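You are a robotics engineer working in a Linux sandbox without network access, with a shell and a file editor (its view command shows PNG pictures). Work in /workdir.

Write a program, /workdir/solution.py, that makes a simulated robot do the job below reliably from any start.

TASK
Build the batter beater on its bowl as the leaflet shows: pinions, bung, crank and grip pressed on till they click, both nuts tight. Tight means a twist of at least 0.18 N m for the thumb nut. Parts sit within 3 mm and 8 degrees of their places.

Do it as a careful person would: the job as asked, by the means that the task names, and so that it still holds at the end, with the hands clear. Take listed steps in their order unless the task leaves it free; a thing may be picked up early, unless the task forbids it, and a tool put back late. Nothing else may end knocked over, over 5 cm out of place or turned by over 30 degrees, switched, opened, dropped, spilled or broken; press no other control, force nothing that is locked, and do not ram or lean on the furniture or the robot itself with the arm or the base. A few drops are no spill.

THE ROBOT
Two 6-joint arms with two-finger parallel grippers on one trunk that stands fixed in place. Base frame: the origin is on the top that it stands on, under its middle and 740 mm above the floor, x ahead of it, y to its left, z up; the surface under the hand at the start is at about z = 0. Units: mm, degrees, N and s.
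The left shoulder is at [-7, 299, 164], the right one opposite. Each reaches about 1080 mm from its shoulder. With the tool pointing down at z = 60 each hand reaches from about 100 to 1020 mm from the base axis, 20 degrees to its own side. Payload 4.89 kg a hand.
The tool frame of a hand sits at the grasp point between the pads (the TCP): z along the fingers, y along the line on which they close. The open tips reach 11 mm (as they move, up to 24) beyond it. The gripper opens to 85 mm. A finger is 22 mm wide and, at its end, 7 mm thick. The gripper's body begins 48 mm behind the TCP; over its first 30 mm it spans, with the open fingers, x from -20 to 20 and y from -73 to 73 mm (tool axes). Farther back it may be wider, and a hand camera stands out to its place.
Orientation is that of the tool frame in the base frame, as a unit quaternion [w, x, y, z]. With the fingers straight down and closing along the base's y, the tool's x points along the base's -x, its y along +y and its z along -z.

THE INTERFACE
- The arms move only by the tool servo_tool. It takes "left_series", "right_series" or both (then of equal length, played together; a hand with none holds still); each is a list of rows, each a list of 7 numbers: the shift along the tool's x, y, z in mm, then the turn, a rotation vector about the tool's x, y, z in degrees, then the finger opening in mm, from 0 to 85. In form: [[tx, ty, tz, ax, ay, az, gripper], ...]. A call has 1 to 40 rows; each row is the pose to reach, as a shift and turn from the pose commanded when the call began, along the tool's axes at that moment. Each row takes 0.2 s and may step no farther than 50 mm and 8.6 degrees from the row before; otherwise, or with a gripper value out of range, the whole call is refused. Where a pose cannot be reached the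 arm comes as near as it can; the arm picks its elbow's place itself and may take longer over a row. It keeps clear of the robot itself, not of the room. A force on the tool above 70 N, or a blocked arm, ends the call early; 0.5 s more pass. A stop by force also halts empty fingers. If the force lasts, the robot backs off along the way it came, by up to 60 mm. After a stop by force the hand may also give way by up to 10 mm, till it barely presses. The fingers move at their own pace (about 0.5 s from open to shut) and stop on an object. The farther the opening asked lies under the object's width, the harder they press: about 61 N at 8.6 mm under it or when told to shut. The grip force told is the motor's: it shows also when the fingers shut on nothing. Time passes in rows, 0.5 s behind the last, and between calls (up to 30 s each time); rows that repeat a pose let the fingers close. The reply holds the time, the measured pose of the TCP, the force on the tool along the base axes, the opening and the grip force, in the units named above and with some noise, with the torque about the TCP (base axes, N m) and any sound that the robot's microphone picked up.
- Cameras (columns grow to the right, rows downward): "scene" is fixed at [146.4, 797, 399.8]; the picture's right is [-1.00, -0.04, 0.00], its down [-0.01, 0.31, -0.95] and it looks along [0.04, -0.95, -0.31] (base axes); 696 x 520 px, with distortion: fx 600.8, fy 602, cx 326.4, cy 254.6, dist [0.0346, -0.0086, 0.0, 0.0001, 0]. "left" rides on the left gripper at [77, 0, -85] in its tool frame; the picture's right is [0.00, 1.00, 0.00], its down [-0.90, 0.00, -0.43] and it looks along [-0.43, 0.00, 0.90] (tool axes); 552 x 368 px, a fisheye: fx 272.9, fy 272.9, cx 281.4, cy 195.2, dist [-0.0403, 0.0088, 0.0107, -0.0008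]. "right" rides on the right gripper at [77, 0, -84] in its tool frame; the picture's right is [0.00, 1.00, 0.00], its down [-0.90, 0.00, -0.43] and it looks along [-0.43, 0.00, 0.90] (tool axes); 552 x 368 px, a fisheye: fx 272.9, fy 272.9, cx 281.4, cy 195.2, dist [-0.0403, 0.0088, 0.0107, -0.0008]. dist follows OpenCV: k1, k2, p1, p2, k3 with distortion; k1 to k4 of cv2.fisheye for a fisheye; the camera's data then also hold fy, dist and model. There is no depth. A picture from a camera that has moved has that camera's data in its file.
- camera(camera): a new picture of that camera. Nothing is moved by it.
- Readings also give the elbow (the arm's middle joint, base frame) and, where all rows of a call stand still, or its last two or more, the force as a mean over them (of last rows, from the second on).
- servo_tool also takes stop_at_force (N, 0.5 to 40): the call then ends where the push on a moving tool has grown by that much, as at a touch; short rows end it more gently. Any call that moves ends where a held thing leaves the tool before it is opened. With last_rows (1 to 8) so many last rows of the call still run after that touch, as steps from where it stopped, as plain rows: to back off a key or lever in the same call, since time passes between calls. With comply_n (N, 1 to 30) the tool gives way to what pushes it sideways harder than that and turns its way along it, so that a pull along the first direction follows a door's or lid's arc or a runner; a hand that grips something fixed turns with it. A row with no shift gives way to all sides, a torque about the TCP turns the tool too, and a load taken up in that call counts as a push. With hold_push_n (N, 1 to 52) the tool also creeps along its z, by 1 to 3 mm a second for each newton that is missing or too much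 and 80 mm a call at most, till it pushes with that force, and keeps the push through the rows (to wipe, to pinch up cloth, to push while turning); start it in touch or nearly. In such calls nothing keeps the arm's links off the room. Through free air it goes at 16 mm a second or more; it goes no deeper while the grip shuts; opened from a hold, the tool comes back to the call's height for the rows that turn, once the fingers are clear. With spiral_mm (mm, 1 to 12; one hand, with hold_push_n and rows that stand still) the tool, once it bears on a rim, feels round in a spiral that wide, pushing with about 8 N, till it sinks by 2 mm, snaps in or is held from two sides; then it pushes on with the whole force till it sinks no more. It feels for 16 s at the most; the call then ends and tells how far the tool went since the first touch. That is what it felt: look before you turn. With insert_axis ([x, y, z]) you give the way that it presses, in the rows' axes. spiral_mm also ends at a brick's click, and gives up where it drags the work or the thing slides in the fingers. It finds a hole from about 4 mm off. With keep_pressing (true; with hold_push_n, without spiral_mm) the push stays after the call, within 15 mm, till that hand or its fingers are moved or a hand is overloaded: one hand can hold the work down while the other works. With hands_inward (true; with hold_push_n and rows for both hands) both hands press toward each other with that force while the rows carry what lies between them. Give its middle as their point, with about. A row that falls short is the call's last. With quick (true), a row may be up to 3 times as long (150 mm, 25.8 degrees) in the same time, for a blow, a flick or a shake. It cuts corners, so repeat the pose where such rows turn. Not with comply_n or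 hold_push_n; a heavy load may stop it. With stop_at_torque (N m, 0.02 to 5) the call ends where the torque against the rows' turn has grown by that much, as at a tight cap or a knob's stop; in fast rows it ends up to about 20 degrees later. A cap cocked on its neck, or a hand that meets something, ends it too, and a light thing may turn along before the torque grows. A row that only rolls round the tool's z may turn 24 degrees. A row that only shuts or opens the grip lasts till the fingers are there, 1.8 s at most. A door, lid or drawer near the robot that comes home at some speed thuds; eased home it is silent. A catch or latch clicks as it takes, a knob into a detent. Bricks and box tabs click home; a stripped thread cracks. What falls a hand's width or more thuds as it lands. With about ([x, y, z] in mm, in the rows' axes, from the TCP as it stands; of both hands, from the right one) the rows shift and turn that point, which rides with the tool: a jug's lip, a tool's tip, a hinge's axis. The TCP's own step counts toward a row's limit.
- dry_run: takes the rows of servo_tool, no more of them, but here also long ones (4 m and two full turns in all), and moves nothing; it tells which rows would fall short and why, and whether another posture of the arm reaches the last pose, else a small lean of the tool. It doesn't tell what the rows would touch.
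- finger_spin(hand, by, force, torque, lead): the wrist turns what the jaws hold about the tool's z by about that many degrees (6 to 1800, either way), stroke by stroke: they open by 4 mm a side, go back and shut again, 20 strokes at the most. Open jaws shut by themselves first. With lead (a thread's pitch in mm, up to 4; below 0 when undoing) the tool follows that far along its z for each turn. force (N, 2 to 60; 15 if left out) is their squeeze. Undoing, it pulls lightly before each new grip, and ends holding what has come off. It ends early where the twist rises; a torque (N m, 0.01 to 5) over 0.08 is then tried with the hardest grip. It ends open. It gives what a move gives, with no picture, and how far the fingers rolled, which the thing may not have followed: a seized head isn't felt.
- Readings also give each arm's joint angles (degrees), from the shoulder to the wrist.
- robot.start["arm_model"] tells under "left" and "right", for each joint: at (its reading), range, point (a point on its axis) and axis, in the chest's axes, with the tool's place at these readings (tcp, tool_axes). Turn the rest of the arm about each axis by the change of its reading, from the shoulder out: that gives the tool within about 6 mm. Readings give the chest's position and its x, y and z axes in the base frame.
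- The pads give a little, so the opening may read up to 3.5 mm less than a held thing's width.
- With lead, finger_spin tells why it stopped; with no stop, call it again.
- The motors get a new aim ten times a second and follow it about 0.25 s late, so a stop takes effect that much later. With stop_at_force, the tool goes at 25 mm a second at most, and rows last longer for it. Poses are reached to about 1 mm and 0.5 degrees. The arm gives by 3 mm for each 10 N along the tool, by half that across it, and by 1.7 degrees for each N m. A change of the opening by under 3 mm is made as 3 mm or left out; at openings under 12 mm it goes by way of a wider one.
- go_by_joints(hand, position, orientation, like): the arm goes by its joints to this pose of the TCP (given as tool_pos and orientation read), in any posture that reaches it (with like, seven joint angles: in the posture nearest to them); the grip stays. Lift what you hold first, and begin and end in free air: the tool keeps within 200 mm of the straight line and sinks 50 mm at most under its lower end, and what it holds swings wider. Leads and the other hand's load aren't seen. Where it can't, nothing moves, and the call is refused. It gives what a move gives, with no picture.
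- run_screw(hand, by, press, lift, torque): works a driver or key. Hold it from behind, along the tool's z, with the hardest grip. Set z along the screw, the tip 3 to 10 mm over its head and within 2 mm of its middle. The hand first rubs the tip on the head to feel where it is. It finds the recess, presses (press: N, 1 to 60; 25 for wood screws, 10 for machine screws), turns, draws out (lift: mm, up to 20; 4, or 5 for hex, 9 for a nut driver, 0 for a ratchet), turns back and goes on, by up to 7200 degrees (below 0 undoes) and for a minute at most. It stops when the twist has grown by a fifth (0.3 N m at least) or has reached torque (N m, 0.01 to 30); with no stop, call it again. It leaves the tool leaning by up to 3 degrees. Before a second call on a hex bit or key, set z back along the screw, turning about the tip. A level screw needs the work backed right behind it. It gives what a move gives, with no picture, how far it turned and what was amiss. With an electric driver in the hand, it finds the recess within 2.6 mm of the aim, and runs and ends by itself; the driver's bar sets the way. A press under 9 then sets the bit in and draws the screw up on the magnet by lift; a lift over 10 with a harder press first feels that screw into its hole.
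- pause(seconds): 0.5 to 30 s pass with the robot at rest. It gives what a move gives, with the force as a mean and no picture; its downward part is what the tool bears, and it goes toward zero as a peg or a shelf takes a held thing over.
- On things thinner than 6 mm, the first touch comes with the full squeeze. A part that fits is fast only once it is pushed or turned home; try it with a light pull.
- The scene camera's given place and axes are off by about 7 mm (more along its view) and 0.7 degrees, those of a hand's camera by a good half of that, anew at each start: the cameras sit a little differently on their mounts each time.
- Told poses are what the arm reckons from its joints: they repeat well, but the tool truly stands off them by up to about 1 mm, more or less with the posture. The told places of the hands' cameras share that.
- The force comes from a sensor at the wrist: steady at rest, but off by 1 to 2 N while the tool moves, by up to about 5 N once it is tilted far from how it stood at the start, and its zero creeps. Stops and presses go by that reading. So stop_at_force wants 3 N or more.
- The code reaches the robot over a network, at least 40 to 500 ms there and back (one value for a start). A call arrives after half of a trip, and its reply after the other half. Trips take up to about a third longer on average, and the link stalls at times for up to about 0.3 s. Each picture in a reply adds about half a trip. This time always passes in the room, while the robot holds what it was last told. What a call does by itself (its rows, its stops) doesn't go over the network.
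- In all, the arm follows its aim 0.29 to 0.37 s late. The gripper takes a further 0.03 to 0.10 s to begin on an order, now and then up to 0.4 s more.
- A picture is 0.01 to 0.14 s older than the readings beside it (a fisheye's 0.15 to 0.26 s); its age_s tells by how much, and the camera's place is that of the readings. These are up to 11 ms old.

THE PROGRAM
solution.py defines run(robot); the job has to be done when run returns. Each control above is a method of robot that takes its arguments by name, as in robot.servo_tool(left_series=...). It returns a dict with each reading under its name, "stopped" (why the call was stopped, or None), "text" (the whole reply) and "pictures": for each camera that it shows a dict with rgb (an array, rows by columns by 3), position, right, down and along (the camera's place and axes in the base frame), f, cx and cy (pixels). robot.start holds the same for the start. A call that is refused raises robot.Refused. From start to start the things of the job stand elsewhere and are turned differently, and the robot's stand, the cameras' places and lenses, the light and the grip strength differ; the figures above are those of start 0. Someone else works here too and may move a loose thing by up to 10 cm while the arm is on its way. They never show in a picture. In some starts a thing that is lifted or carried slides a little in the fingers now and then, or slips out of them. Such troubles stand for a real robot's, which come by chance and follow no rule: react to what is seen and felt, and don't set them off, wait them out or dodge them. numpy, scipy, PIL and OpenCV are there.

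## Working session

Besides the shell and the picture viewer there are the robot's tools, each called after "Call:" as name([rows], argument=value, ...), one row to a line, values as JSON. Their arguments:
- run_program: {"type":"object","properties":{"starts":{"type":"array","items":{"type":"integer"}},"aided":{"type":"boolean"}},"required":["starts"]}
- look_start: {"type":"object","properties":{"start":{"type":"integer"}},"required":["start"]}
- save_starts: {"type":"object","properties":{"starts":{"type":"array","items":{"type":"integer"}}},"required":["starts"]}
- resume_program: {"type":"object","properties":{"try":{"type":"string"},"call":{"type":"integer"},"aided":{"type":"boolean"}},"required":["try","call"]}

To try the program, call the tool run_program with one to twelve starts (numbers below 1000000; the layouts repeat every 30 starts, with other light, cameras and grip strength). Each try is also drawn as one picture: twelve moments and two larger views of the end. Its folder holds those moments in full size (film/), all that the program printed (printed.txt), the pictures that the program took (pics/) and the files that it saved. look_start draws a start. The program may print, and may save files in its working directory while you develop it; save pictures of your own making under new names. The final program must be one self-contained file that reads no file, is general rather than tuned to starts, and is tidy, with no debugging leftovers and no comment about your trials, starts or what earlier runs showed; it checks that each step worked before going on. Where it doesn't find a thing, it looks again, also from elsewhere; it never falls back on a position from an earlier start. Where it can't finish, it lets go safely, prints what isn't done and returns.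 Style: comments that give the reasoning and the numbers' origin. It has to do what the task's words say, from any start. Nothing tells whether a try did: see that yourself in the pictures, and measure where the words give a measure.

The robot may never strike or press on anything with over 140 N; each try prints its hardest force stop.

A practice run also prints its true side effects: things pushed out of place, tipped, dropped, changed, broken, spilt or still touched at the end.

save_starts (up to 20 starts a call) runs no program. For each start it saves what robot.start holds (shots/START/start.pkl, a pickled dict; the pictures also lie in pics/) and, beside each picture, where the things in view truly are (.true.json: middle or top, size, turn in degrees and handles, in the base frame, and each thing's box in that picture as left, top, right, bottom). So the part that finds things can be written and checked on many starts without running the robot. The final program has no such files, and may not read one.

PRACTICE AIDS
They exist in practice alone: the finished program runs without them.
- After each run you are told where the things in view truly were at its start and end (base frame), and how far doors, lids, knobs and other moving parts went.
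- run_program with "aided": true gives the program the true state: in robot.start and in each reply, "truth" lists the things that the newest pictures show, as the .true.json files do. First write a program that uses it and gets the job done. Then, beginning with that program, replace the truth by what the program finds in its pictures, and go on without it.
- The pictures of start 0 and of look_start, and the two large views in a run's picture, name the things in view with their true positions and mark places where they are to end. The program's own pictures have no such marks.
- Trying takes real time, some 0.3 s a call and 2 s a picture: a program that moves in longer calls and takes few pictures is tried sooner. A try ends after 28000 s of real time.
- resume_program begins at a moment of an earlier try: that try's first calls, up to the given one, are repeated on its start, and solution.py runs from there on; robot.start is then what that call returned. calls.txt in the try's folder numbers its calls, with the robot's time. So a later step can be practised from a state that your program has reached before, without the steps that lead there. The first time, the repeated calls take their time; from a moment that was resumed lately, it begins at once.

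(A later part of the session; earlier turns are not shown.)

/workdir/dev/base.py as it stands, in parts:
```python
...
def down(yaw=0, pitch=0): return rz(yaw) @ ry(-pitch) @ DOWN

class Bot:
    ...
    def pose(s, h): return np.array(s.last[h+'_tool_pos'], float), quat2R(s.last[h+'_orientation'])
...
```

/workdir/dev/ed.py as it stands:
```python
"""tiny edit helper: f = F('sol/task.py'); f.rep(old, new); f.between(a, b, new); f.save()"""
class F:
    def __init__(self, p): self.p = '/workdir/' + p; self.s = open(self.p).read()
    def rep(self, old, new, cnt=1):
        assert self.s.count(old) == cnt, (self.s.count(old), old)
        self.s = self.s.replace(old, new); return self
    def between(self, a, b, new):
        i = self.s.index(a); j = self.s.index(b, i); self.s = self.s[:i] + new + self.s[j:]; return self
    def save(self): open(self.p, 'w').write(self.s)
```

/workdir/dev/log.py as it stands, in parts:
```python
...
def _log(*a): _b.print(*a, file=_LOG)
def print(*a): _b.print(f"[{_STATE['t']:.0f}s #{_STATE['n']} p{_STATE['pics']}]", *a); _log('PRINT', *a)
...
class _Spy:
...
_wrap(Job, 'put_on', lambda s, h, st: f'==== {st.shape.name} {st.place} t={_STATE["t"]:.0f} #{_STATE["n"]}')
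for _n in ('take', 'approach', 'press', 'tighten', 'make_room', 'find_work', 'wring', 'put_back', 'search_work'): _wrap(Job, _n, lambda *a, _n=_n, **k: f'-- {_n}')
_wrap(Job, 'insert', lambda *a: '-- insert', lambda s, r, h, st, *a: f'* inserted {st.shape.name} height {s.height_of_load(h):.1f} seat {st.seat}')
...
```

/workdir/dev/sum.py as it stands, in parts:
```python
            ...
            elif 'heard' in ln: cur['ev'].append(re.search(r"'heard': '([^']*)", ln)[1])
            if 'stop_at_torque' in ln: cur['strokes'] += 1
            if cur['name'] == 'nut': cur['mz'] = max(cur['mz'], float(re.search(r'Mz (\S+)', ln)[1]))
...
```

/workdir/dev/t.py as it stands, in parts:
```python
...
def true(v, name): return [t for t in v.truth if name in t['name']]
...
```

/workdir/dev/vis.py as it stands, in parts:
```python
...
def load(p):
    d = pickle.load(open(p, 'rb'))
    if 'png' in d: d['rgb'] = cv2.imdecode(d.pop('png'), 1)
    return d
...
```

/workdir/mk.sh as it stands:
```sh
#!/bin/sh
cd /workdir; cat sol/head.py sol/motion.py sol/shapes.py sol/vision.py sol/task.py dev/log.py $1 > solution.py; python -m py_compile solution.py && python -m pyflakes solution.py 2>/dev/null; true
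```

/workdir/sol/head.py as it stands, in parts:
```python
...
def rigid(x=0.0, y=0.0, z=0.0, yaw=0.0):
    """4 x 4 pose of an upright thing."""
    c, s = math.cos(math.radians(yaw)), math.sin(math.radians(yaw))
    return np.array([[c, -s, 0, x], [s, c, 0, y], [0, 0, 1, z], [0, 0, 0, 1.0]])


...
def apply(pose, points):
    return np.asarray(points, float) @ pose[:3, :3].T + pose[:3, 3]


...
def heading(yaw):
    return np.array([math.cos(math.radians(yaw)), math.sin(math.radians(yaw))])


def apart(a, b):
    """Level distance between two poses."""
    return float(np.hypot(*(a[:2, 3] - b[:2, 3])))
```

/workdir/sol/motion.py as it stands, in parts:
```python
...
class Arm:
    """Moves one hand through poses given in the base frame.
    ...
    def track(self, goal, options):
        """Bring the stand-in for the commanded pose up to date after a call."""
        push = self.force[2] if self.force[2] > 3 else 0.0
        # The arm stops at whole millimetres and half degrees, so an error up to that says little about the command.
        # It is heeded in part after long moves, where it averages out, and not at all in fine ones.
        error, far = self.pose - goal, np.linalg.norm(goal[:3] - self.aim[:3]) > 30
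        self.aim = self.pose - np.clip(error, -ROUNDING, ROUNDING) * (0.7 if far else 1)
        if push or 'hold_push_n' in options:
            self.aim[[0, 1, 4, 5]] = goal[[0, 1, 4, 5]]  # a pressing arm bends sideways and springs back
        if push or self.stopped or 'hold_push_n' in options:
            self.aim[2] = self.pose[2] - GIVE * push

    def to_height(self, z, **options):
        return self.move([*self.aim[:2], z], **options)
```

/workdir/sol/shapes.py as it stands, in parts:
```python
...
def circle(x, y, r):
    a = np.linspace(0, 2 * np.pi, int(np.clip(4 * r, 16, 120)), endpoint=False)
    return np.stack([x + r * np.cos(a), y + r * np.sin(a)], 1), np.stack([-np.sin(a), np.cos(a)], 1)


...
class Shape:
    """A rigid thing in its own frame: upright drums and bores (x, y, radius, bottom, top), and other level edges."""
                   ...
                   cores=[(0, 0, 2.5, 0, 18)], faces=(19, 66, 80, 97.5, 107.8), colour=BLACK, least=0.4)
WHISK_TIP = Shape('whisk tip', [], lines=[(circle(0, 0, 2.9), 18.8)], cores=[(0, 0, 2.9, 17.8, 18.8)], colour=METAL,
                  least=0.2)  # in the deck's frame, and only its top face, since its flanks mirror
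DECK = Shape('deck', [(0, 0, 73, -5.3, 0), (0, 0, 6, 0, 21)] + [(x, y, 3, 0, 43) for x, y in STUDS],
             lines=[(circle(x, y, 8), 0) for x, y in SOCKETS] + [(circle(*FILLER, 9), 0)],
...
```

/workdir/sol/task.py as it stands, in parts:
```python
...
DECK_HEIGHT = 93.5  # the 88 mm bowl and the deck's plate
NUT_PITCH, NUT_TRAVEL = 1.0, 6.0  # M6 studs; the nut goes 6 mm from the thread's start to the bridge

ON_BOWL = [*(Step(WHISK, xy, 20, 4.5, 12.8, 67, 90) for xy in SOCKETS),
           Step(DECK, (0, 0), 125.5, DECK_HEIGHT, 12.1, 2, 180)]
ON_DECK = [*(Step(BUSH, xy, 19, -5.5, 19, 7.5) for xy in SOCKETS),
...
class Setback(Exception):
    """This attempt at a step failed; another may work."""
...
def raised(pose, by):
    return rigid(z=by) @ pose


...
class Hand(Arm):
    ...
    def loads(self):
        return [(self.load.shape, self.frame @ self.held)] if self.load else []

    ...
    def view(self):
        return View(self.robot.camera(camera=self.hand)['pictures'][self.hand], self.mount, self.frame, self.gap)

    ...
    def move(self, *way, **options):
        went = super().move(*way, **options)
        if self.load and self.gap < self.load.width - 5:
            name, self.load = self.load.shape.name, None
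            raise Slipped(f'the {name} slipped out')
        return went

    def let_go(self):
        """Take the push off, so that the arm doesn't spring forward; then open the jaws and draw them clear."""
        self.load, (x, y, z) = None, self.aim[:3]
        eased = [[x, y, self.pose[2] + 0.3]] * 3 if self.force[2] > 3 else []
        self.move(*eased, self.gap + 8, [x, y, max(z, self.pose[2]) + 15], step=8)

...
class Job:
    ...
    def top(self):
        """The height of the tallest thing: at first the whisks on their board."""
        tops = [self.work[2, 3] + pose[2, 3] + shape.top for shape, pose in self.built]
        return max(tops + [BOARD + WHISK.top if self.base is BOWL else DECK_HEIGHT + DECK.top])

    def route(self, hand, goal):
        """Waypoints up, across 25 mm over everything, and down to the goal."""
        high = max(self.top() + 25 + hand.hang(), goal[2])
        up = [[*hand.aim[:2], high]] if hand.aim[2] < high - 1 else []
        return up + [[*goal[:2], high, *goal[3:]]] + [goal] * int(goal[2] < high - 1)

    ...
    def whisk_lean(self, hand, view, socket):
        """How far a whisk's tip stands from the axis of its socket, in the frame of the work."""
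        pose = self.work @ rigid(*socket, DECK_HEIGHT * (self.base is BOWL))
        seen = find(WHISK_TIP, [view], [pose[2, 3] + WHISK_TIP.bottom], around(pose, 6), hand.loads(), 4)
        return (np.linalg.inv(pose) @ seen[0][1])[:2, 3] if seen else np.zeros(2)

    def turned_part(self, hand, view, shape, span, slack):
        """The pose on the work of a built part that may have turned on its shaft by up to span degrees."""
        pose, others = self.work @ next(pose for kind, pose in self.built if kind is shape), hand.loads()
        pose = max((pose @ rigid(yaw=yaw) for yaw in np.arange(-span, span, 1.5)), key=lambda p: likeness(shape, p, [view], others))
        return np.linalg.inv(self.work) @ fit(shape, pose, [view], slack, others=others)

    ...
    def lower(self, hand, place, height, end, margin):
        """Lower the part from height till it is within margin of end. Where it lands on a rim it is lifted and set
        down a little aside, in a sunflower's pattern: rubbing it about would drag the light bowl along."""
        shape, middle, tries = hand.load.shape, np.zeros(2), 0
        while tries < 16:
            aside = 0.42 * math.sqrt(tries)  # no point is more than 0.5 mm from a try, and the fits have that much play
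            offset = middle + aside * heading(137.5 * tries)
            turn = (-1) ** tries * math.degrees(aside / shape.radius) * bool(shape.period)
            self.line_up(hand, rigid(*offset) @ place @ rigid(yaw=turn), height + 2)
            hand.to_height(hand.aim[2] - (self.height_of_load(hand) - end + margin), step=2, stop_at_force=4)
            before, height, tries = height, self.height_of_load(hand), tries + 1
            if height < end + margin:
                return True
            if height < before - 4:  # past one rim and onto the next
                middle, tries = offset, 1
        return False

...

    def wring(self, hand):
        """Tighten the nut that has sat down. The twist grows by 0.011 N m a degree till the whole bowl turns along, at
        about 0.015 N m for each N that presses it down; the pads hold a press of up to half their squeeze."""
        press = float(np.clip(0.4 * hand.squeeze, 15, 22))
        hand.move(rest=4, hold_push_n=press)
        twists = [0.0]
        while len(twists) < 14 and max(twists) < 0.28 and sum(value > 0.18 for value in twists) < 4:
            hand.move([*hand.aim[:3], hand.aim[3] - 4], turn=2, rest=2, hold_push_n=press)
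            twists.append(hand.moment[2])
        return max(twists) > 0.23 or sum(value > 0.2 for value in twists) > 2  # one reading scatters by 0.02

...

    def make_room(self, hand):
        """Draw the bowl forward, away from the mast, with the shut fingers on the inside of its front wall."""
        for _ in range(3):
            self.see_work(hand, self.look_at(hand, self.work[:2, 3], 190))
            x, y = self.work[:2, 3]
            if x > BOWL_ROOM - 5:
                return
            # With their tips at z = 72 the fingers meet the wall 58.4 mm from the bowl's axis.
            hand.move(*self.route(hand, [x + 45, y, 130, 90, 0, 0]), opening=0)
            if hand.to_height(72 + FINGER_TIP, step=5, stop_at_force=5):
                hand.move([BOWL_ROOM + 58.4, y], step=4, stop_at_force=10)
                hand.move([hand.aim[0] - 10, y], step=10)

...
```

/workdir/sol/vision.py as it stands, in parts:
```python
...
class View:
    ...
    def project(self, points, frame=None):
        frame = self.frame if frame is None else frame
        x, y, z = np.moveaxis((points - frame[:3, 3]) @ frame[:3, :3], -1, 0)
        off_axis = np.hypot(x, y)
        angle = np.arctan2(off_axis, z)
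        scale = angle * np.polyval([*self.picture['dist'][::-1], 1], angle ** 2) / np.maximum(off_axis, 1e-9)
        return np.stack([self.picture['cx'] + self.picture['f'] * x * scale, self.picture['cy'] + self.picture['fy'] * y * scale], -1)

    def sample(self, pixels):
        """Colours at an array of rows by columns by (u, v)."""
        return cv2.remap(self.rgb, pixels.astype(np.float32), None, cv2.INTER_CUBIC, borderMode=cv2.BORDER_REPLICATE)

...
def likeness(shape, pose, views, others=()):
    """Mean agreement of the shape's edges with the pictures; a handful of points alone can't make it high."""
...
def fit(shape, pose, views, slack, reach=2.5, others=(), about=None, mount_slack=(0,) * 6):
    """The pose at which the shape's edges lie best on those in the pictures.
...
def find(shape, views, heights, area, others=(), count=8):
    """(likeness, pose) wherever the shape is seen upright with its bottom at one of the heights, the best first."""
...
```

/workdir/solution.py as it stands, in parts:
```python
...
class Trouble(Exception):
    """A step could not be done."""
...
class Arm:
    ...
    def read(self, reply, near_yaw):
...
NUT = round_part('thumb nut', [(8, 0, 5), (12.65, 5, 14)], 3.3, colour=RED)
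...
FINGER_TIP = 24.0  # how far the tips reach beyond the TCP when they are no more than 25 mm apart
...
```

```bash
cd /workdir/dev && python - <<'E'
from ed import F
f=F('sol/shapes.py')
f.between("WHISK_TIP = Shape(","DECK = Shape(","""# In the deck's frame, and only its top face, since its flanks mirror.
WHISK_TIP = Shape('whisk tip', [], lines=[(circle(0, 0, 2.6), 18.8)], cores=[(0, 0, 2.6, 17.8, 18.8)])
""").save()
f=F('sol/head.py')
f.rep('''def apart(a, b):''','''def sunflower(index, spacing):
    """Points that cover a disc evenly from its middle outward; no place is farther from one than 1.2 spacings."""
    return spacing * math.sqrt(index) * heading(137.5 * index)


def apart(a, b):''').save()
f=F('sol/task.py')
f.between("        seen = find(WHISK_TIP","    def turned_part","""        face = [(*(1.6 * heading(a)), WHISK_TIP.top) for a in range(0, 360, 30)]

        def merit(tip):
            # The shoulder below has much the same outline, but only the tip is plain grey within it.
            colours = view.sample(view.project(apply(tip, face))[None])
            return likeness(WHISK_TIP, tip, [view], hand.loads()) - 2 * colours.std() / (colours.mean() + 10)

        tip = max((pose @ rigid(*sunflower(i, 0.33)) for i in range(350)), key=merit)
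        return (np.linalg.inv(pose) @ fit(WHISK_TIP, tip, [view], (0.5, 0.5, 0, 0, 0, 0), 1.5, hand.loads()))[:2, 3]

""")
f.rep("""            aside = 0.42 * math.sqrt(tries)  # no point is more than 0.5 mm from a try, and the fits have that much play
            offset = middle + aside * heading(137.5 * tries)
            turn = (-1) ** tries * math.degrees(aside / shape.radius) * bool(shape.period)
""","""            aside = sunflower(tries, 0.42)  # the fits have 0.5 mm of play
            offset = middle + aside
            turn = (-1) ** tries * math.degrees(np.linalg.norm(aside) / shape.radius) * bool(shape.period)
""").save()
E
cd /workdir; awk '/-- tighten/{c++} c>=1' runs/029_start31/log.txt | awk '/==== crank/{exit} 1' | grep -B4 -A18 -e '-- wring' | grep -v '^  pic\|survey\|dry' | sed -e "s/'stop_at_force'/saf/; s/'hold_push_n'/hp/; s/'stop_at_torque'/sat/; s/err \[[^]]*\]//; s/{'stopped in row[^}]*}//" | cut -c1-135
```

```text
  l 750s #463 [221.7, -27.7, 156.9, -221.8, -0.0, 0.1]  F [0.9, -2.2, 4.9] Mz 0.05 gap 24.8 58.6 {hp: 7, sat: 0.1}  
  l 754s #464 [220.9, -26.8, 156.8, -54.7, 0.1, 0.1]  F [0.3, -0.8, 0.9] Mz 0.03 gap 25.9 58.6   
  l 759s #465 [221.4, -27.2, 156.4, -205.5, 0.1, -0.1]  F [-0.3, 0.2, 1.3] Mz -0.08 gap 25.9 59.2 {hp: 7, sat: 0.1}  STOP
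  l 763s #466 [221.4, -27.0, 157.2, -53.7, 0.1, -0.1]  F [0.1, -0.2, 1.0] Mz 0.06 gap 25.2 58.8   
-- wring
  l 764s #467 [221.8, -27.2, 157.1, -53.7, 0.0, -0.3]  F [-3.0, 4.2, 20.9] Mz 0.02 gap 25.2 59.0 {hp: 22.0}  
  l 766s #468 [222.1, -27.4, 157.1, -57.4, 0.1, -0.2]  F [-2.6, 4.1, 23.4] Mz 0.1 gap 25.2 58.8 {hp: 22.0}  
  l 768s #469 [222.6, -27.5, 157.2, -61.4, 0.0, -0.3]  F [-1.8, 2.3, 22.7] Mz 0.13 gap 25.2 58.4 {hp: 22.0}  
  l 769s #470 [222.6, -27.5, 157.2, -65.2, 0.2, -0.1]  F [-1.6, 1.3, 20.1] Mz 0.19 gap 25.2 59.1 {hp: 22.0}  
  l 771s #471 [222.7, -27.7, 157.2, -69.3, 0.1, -0.2]  F [-1.4, 1.7, 20.2] Mz 0.22 gap 25.2 58.5 {hp: 22.0}  
  l 772s #472 [222.8, -27.8, 157.1, -72.9, 0.2, -0.3]  F [-1.7, 1.4, 23.0] Mz 0.22 gap 25.2 59.1 {hp: 22.0}  
  l 774s #473 [222.9, -28.3, 157.1, -77.0, 0.2, -0.1]  F [0.9, 3.3, 20.0] Mz 0.32 gap 25.2 58.8 {hp: 22.0}  
* wrung True
  l 776s #474 [222.1, -27.1, 171.8, -77.7, 0.1, -0.1]  F [0.0, -0.3, 0.1] Mz 0.0 gap 33.8 0.1   
==== thumb nut (-46, 0) t=776 #474
-- take
--
  l 890s #531 [130.5, -26.2, 158.4, -221.8, 0.1, -0.2]  F [-1.3, 0.2, 5.9] Mz 0.06 gap 24.8 58.6 {hp: 7, sat: 0.1}  
  l 895s #532 [130.4, -25.9, 158.1, -55.1, 0.3, 0.0]  F [-0.4, -0.5, 0.8] Mz 0.05 gap 25.6 58.7   
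  l 900s #533 [131.0, -26.7, 157.9, -213.0, 0.1, 0.0]  F [0.9, -2.2, 0.2] Mz -0.05 gap 25.6 58.4 {hp: 7, sat: 0.1}  STOP
  l 904s #534 [130.7, -26.4, 157.5, -54.3, -0.0, -0.2]  F [0.2, -0.9, 1.2] Mz 0.03 gap 24.8 58.5   
-- wring
  l 906s #535 [130.7, -26.6, 157.4, -54.3, 0.1, 0.1]  F [-2.2, 3.9, 21.6] Mz 0.05 gap 24.8 58.9 {hp: 22.0}  
  l 907s #536 [130.7, -27.0, 157.0, -58.0, -0.1, -0.2]  F [-1.8, 4.1, 21.0] Mz 0.19 gap 24.8 58.7 {hp: 22.0}  
  l 909s #537 [130.7, -26.9, 156.9, -61.7, 0.3, -0.3]  F [-0.9, 2.9, 20.7] Mz 0.18 gap 24.8 58.6 {hp: 22.0}  
  l 910s #538 [131.0, -27.0, 156.8, -65.9, 0.1, -0.1]  F [-0.7, 3.0, 23.0] Mz 0.23 gap 24.8 58.5 {hp: 22.0}  
  l 912s #539 [131.9, -27.3, 156.8, -69.6, 0.2, -0.0]  F [2.1, 4.9, 23.2] Mz 0.17 gap 24.8 58.4 {hp: 22.0}  
  l 913s #540 [131.6, -28.1, 156.8, -73.7, 0.7, 0.1]  F [1.2, 1.4, 22.2] Mz 0.2 gap 24.8 58.7 {hp: 22.0}  
  l 915s #541 [131.5, -28.1, 156.4, -77.8, 0.4, 0.0]  F [1.5, -0.5, 20.2] Mz 0.23 gap 24.8 58.7 {hp: 22.0}  
* wrung False
  l 916s #542 [131.3, -28.1, 156.4, -78.9, 0.2, -0.3]  F [0.4, -2.0, 1.2] Mz -0.07 gap 24.8 58.6 {hp: 7, sat: 0.1}  STOP
  l 919s #543 [131.2, -28.1, 157.3, -54.0, 0.2, -0.2]  F [-0.4, -0.2, 0.7] Mz 0.04 gap 25.9 58.6   
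-- wring
  l 920s #544 [131.2, -28.3, 157.3, -53.8, 0.3, -0.1]  F [-2.3, 4.6, 21.1] Mz 0.07 gap 25.9 58.7 {hp: 22.0}  
  l 922s #545 [132.4, -28.8, 157.2, -57.5, 0.6, -0.2]  F [0.5, 2.7, 22.1] Mz 0.19 gap 25.9 58.8 {hp: 22.0}  
  l 924s #546 [133.0, -29.2, 157.1, -61.7, 0.7, -0.1]  F [0.6, 1.6, 22.0] Mz 0.22 gap 25.9 58.6 {hp: 22.0}  
  l 925s #547 [133.4, -29.7, 156.8, -65.7, 0.8, -0.2]  F [1.4, -2.0, 19.4] Mz 0.15 gap 25.9 58.9 {hp: 22.0}  
  l 927s #548 [133.0, -29.4, 156.5, -69.8, 0.9, -0.2]  F [0.4, 2.3, 22.4] Mz 0.24 gap 25.9 58.6 {hp: 22.0}  
  l 929s #549 [133.0, -29.7, 156.4, -73.7, 1.0, 0.0]  F [1.9, -3.4, 19.1] Mz 0.14 gap 25.9 58.5 {hp: 22.0}  
  l 931s #550 [132.8, -30.1, 156.3, -77.7, 0.8, 0.1]  F [2.5, -2.5, 21.5] Mz 0.18 gap 25.9 58.6 {hp: 22.0}  
  l 932s #551 [132.7, -30.1, 156.1, -81.7, 1.1, 0.0]  F [0.8, 0.3, 21.6] Mz 0.21 gap 25.9 58.8 {hp: 22.0}  
* wrung True
  l 935s #552 [131.1, -28.1, 170.3, -82.1, 0.5, -0.2]  F [0.2, -0.4, 0.3] Mz 0.01 gap 34.6 0.0   
```

```bash
cd /workdir && cat dev/x2.py; python - <<'E'
import json,glob
for f in sorted(glob.glob('/workdir/shots/*/pics/*scene*.true.json'))[:30]:
    t=json.load(open(f)); t=t['things'] if isinstance(t,dict) else t
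    print(f.split('/')[3],[(x['name'],x.get('centre'),x.get('size'),x.get('yaw')) for x in t if 'leaf' in x['name'] or 'sheet' in x['name'] or 'card' in x['name']][:1],end=' ')
print({x['name'] for x in t})
E
```

```text
def run(robot):
    robot = _Spy(robot)
    l = Arm(robot, 'left', -55); l.opening = 0
    def show(tag):
        rep = robot.camera(camera='scene'); t = rep['truth']; t = t['things'] if isinstance(t, dict) else t
        _log(tag, [(x['name'][-5:], x['centre'], x['yaw']) for x in t if x['name'] in ('thumb nut', 'gear deck', 'whisking bowl') and x['centre'][2] > 30])
    show('start')
    l.move([*l.aim[:3], -185], turn=20, hold_push_n=8, stop_at_torque=0.1)
    show('near')
    l.move(opening=33); l.move([*l.aim[:2], 157, -55], turn=20); l.move(opening=0)
    l.move(rest=4, hold_push_n=16)
    show('pressed')
    for i in range(22):
        l.move([*l.aim[:3], l.aim[3] - 4], turn=2, rest=2, hold_push_n=16)
        show(f'{l.pose[3]:.1f} {l.moment}')
0 [] 1 [] 10 [] 11 [] 12 [('batter beater leaflet', [450.0, -227.0, 133.0], [420.0, 193.0, 265.0], -87.0)] 13 [] 14 [] 15 [] 16 [] 17 [] 18 [] 19 [] 2 [] 20 [] 21 [] 22 [] 23 [] 24 [] 25 [] 26 [] 27 [] 28 [] 29 [('batter beater leaflet', [464.0, -272.0, 133.0], [420.0, 193.0, 265.0], -106.0)] 3 [] 4 [('batter beater leaflet', [446.0, -244.0, 133.0], [420.0, 193.0, 265.0], -88.0)] 5 [] 6 [] 7 [] 8 [] 9 [('batter beater leaflet', [433.0, -323.0, 133.0], [420.0, 193.0, 265.0], -83.0)] {'crank grip', 'beater bush', 'batter beater leaflet', 'thumb nut', 'whisking bowl', 'wire whisk head', 'bridge post', 'gear bridge', 'filler bung', 'gear deck', 'small pinion', 'gear washer', 'drive gear', 'beater crank'}
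```

```bash
cd /workdir && cat > dev/x3.py <<'E'


def run(robot):
    robot = _Spy(robot)
    l = Arm(robot, 'left', -200); l.opening = 0
    def show(tag):
        rep = robot.camera(camera='scene'); t = rep['truth']; t = t['things'] if isinstance(t, dict) else t
        _log(tag, [(x['name'][-4:], x['centre'], x['yaw']) for x in t if x['name'] in ('thumb nut', 'gear deck') and x['centre'][2] > 30])
    show('start')
    x, y = l.aim[:2]
    l.move(33, [x, y, 185]); l.move([x, y, 185, -55, 0, 0], 12, turn=20)
    l.move([x, y, 172], [x, y, 160], step=2, stop_at_force=4)
    for press in (30, 50):
        l.move(rest=4, hold_push_n=press)
        show(f'pressed {press}')
        for i in range(12):
            l.move([*l.aim[:3], l.aim[3] - 4], turn=2, rest=2, hold_push_n=press)
            if i % 3 == 2: show('')
    l.to_height(200)
    show('end')
E
./mk.sh dev/x3.py
```

```text
(no output)
```

Call:
resume_program(try="029_start31", call=533, aided=true)

```text
start 31: the program ran to its end; ended at 952 s after 42 calls; force stops 0; side effects: none; picture: runs/030_start31/film.png
truly, at the start (base frame, mm): whisking bowl middle [174.0, -27.0, 44.0], turned -88.0 degrees; wire whisk head middle [190.0, 265.0, 64.0], turned -88.0 degrees; wire whisk head middle [193.0, 175.0, 64.0], turned -88.0 degrees; gear deck middle [52.0, 216.0, 39.0], turned -88.0 degrees; beater bush middle [5.0, -164.0, 17.0], turned -90.0 degrees; bridge post middle [121.0, -164.0, 24.0], turned -90.0 degrees; beater bush middle [5.0, -230.0, 17.0], turned -90.0 degrees; gear washer middle [121.0, -296.0, 15.0], turned -90.0 degrees; drive gear middle [188.0, -168.0, 38.0], turned -90.0 degrees; gear bridge middle [262.0, 222.0, 15.0], turned 2.0 degrees; small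 pinion middle [63.0, -164.0, 15.0], turned -90.0 degrees; thumb nut middle [5.0, -296.0, 17.0], turned -90.0 degrees; small pinion middle [63.0, -230.0, 15.0], turned -90.0 degrees; thumb nut middle [63.0, -296.0, 17.0], turned -90.0 degrees; beater crank middle [258.0, -204.0, 22.0], turned -90.0 degrees; crank grip middle [185.0, -238.0, 27.0], turned -90.0 degrees
truly, at the end (base frame, mm): whisking bowl middle [180.0, -30.0, 44.0], turned -93.0 degrees; wire whisk head middle [181.0, 4.0, 59.0], turned -90.0 degrees; wire whisk head middle [178.0, -64.0, 59.0], turned -90.0 degrees; gear deck middle [180.0, -30.0, 109.0], turned -92.0 degrees; beater bush middle [181.0, 5.0, 95.0], turned -3.0 degrees; bridge post middle [134.0, -28.0, 106.0], turned 176.0 degrees; bridge post middle [226.0, -31.0, 106.0], turned 178.0 degrees; drive gear middle [180.0, -29.0, 130.0], turned -92.0 degrees; gear bridge middle [180.0, -30.0, 124.0], turned -92.0 degrees; small pinion middle [181.0, 5.0, 107.0], turned -96.0 degrees; thumb nut middle [226.0, -31.0, 136.0], turned -108.0 degrees; small pinion middle [179.0, -63.0, 107.0], turned -94.0 degrees; thumb nut middle [134.0, -28.0, 136.0], turned -119.0 degrees; beater crank middle [258.0, -204.0, 22.0], turned -90.0 degrees; crank grip middle [185.0, -238.0, 27.0], turned -90.0 degrees; filler bung middle [139.0, -61.0, 96.0], turned -92.0 degrees
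```

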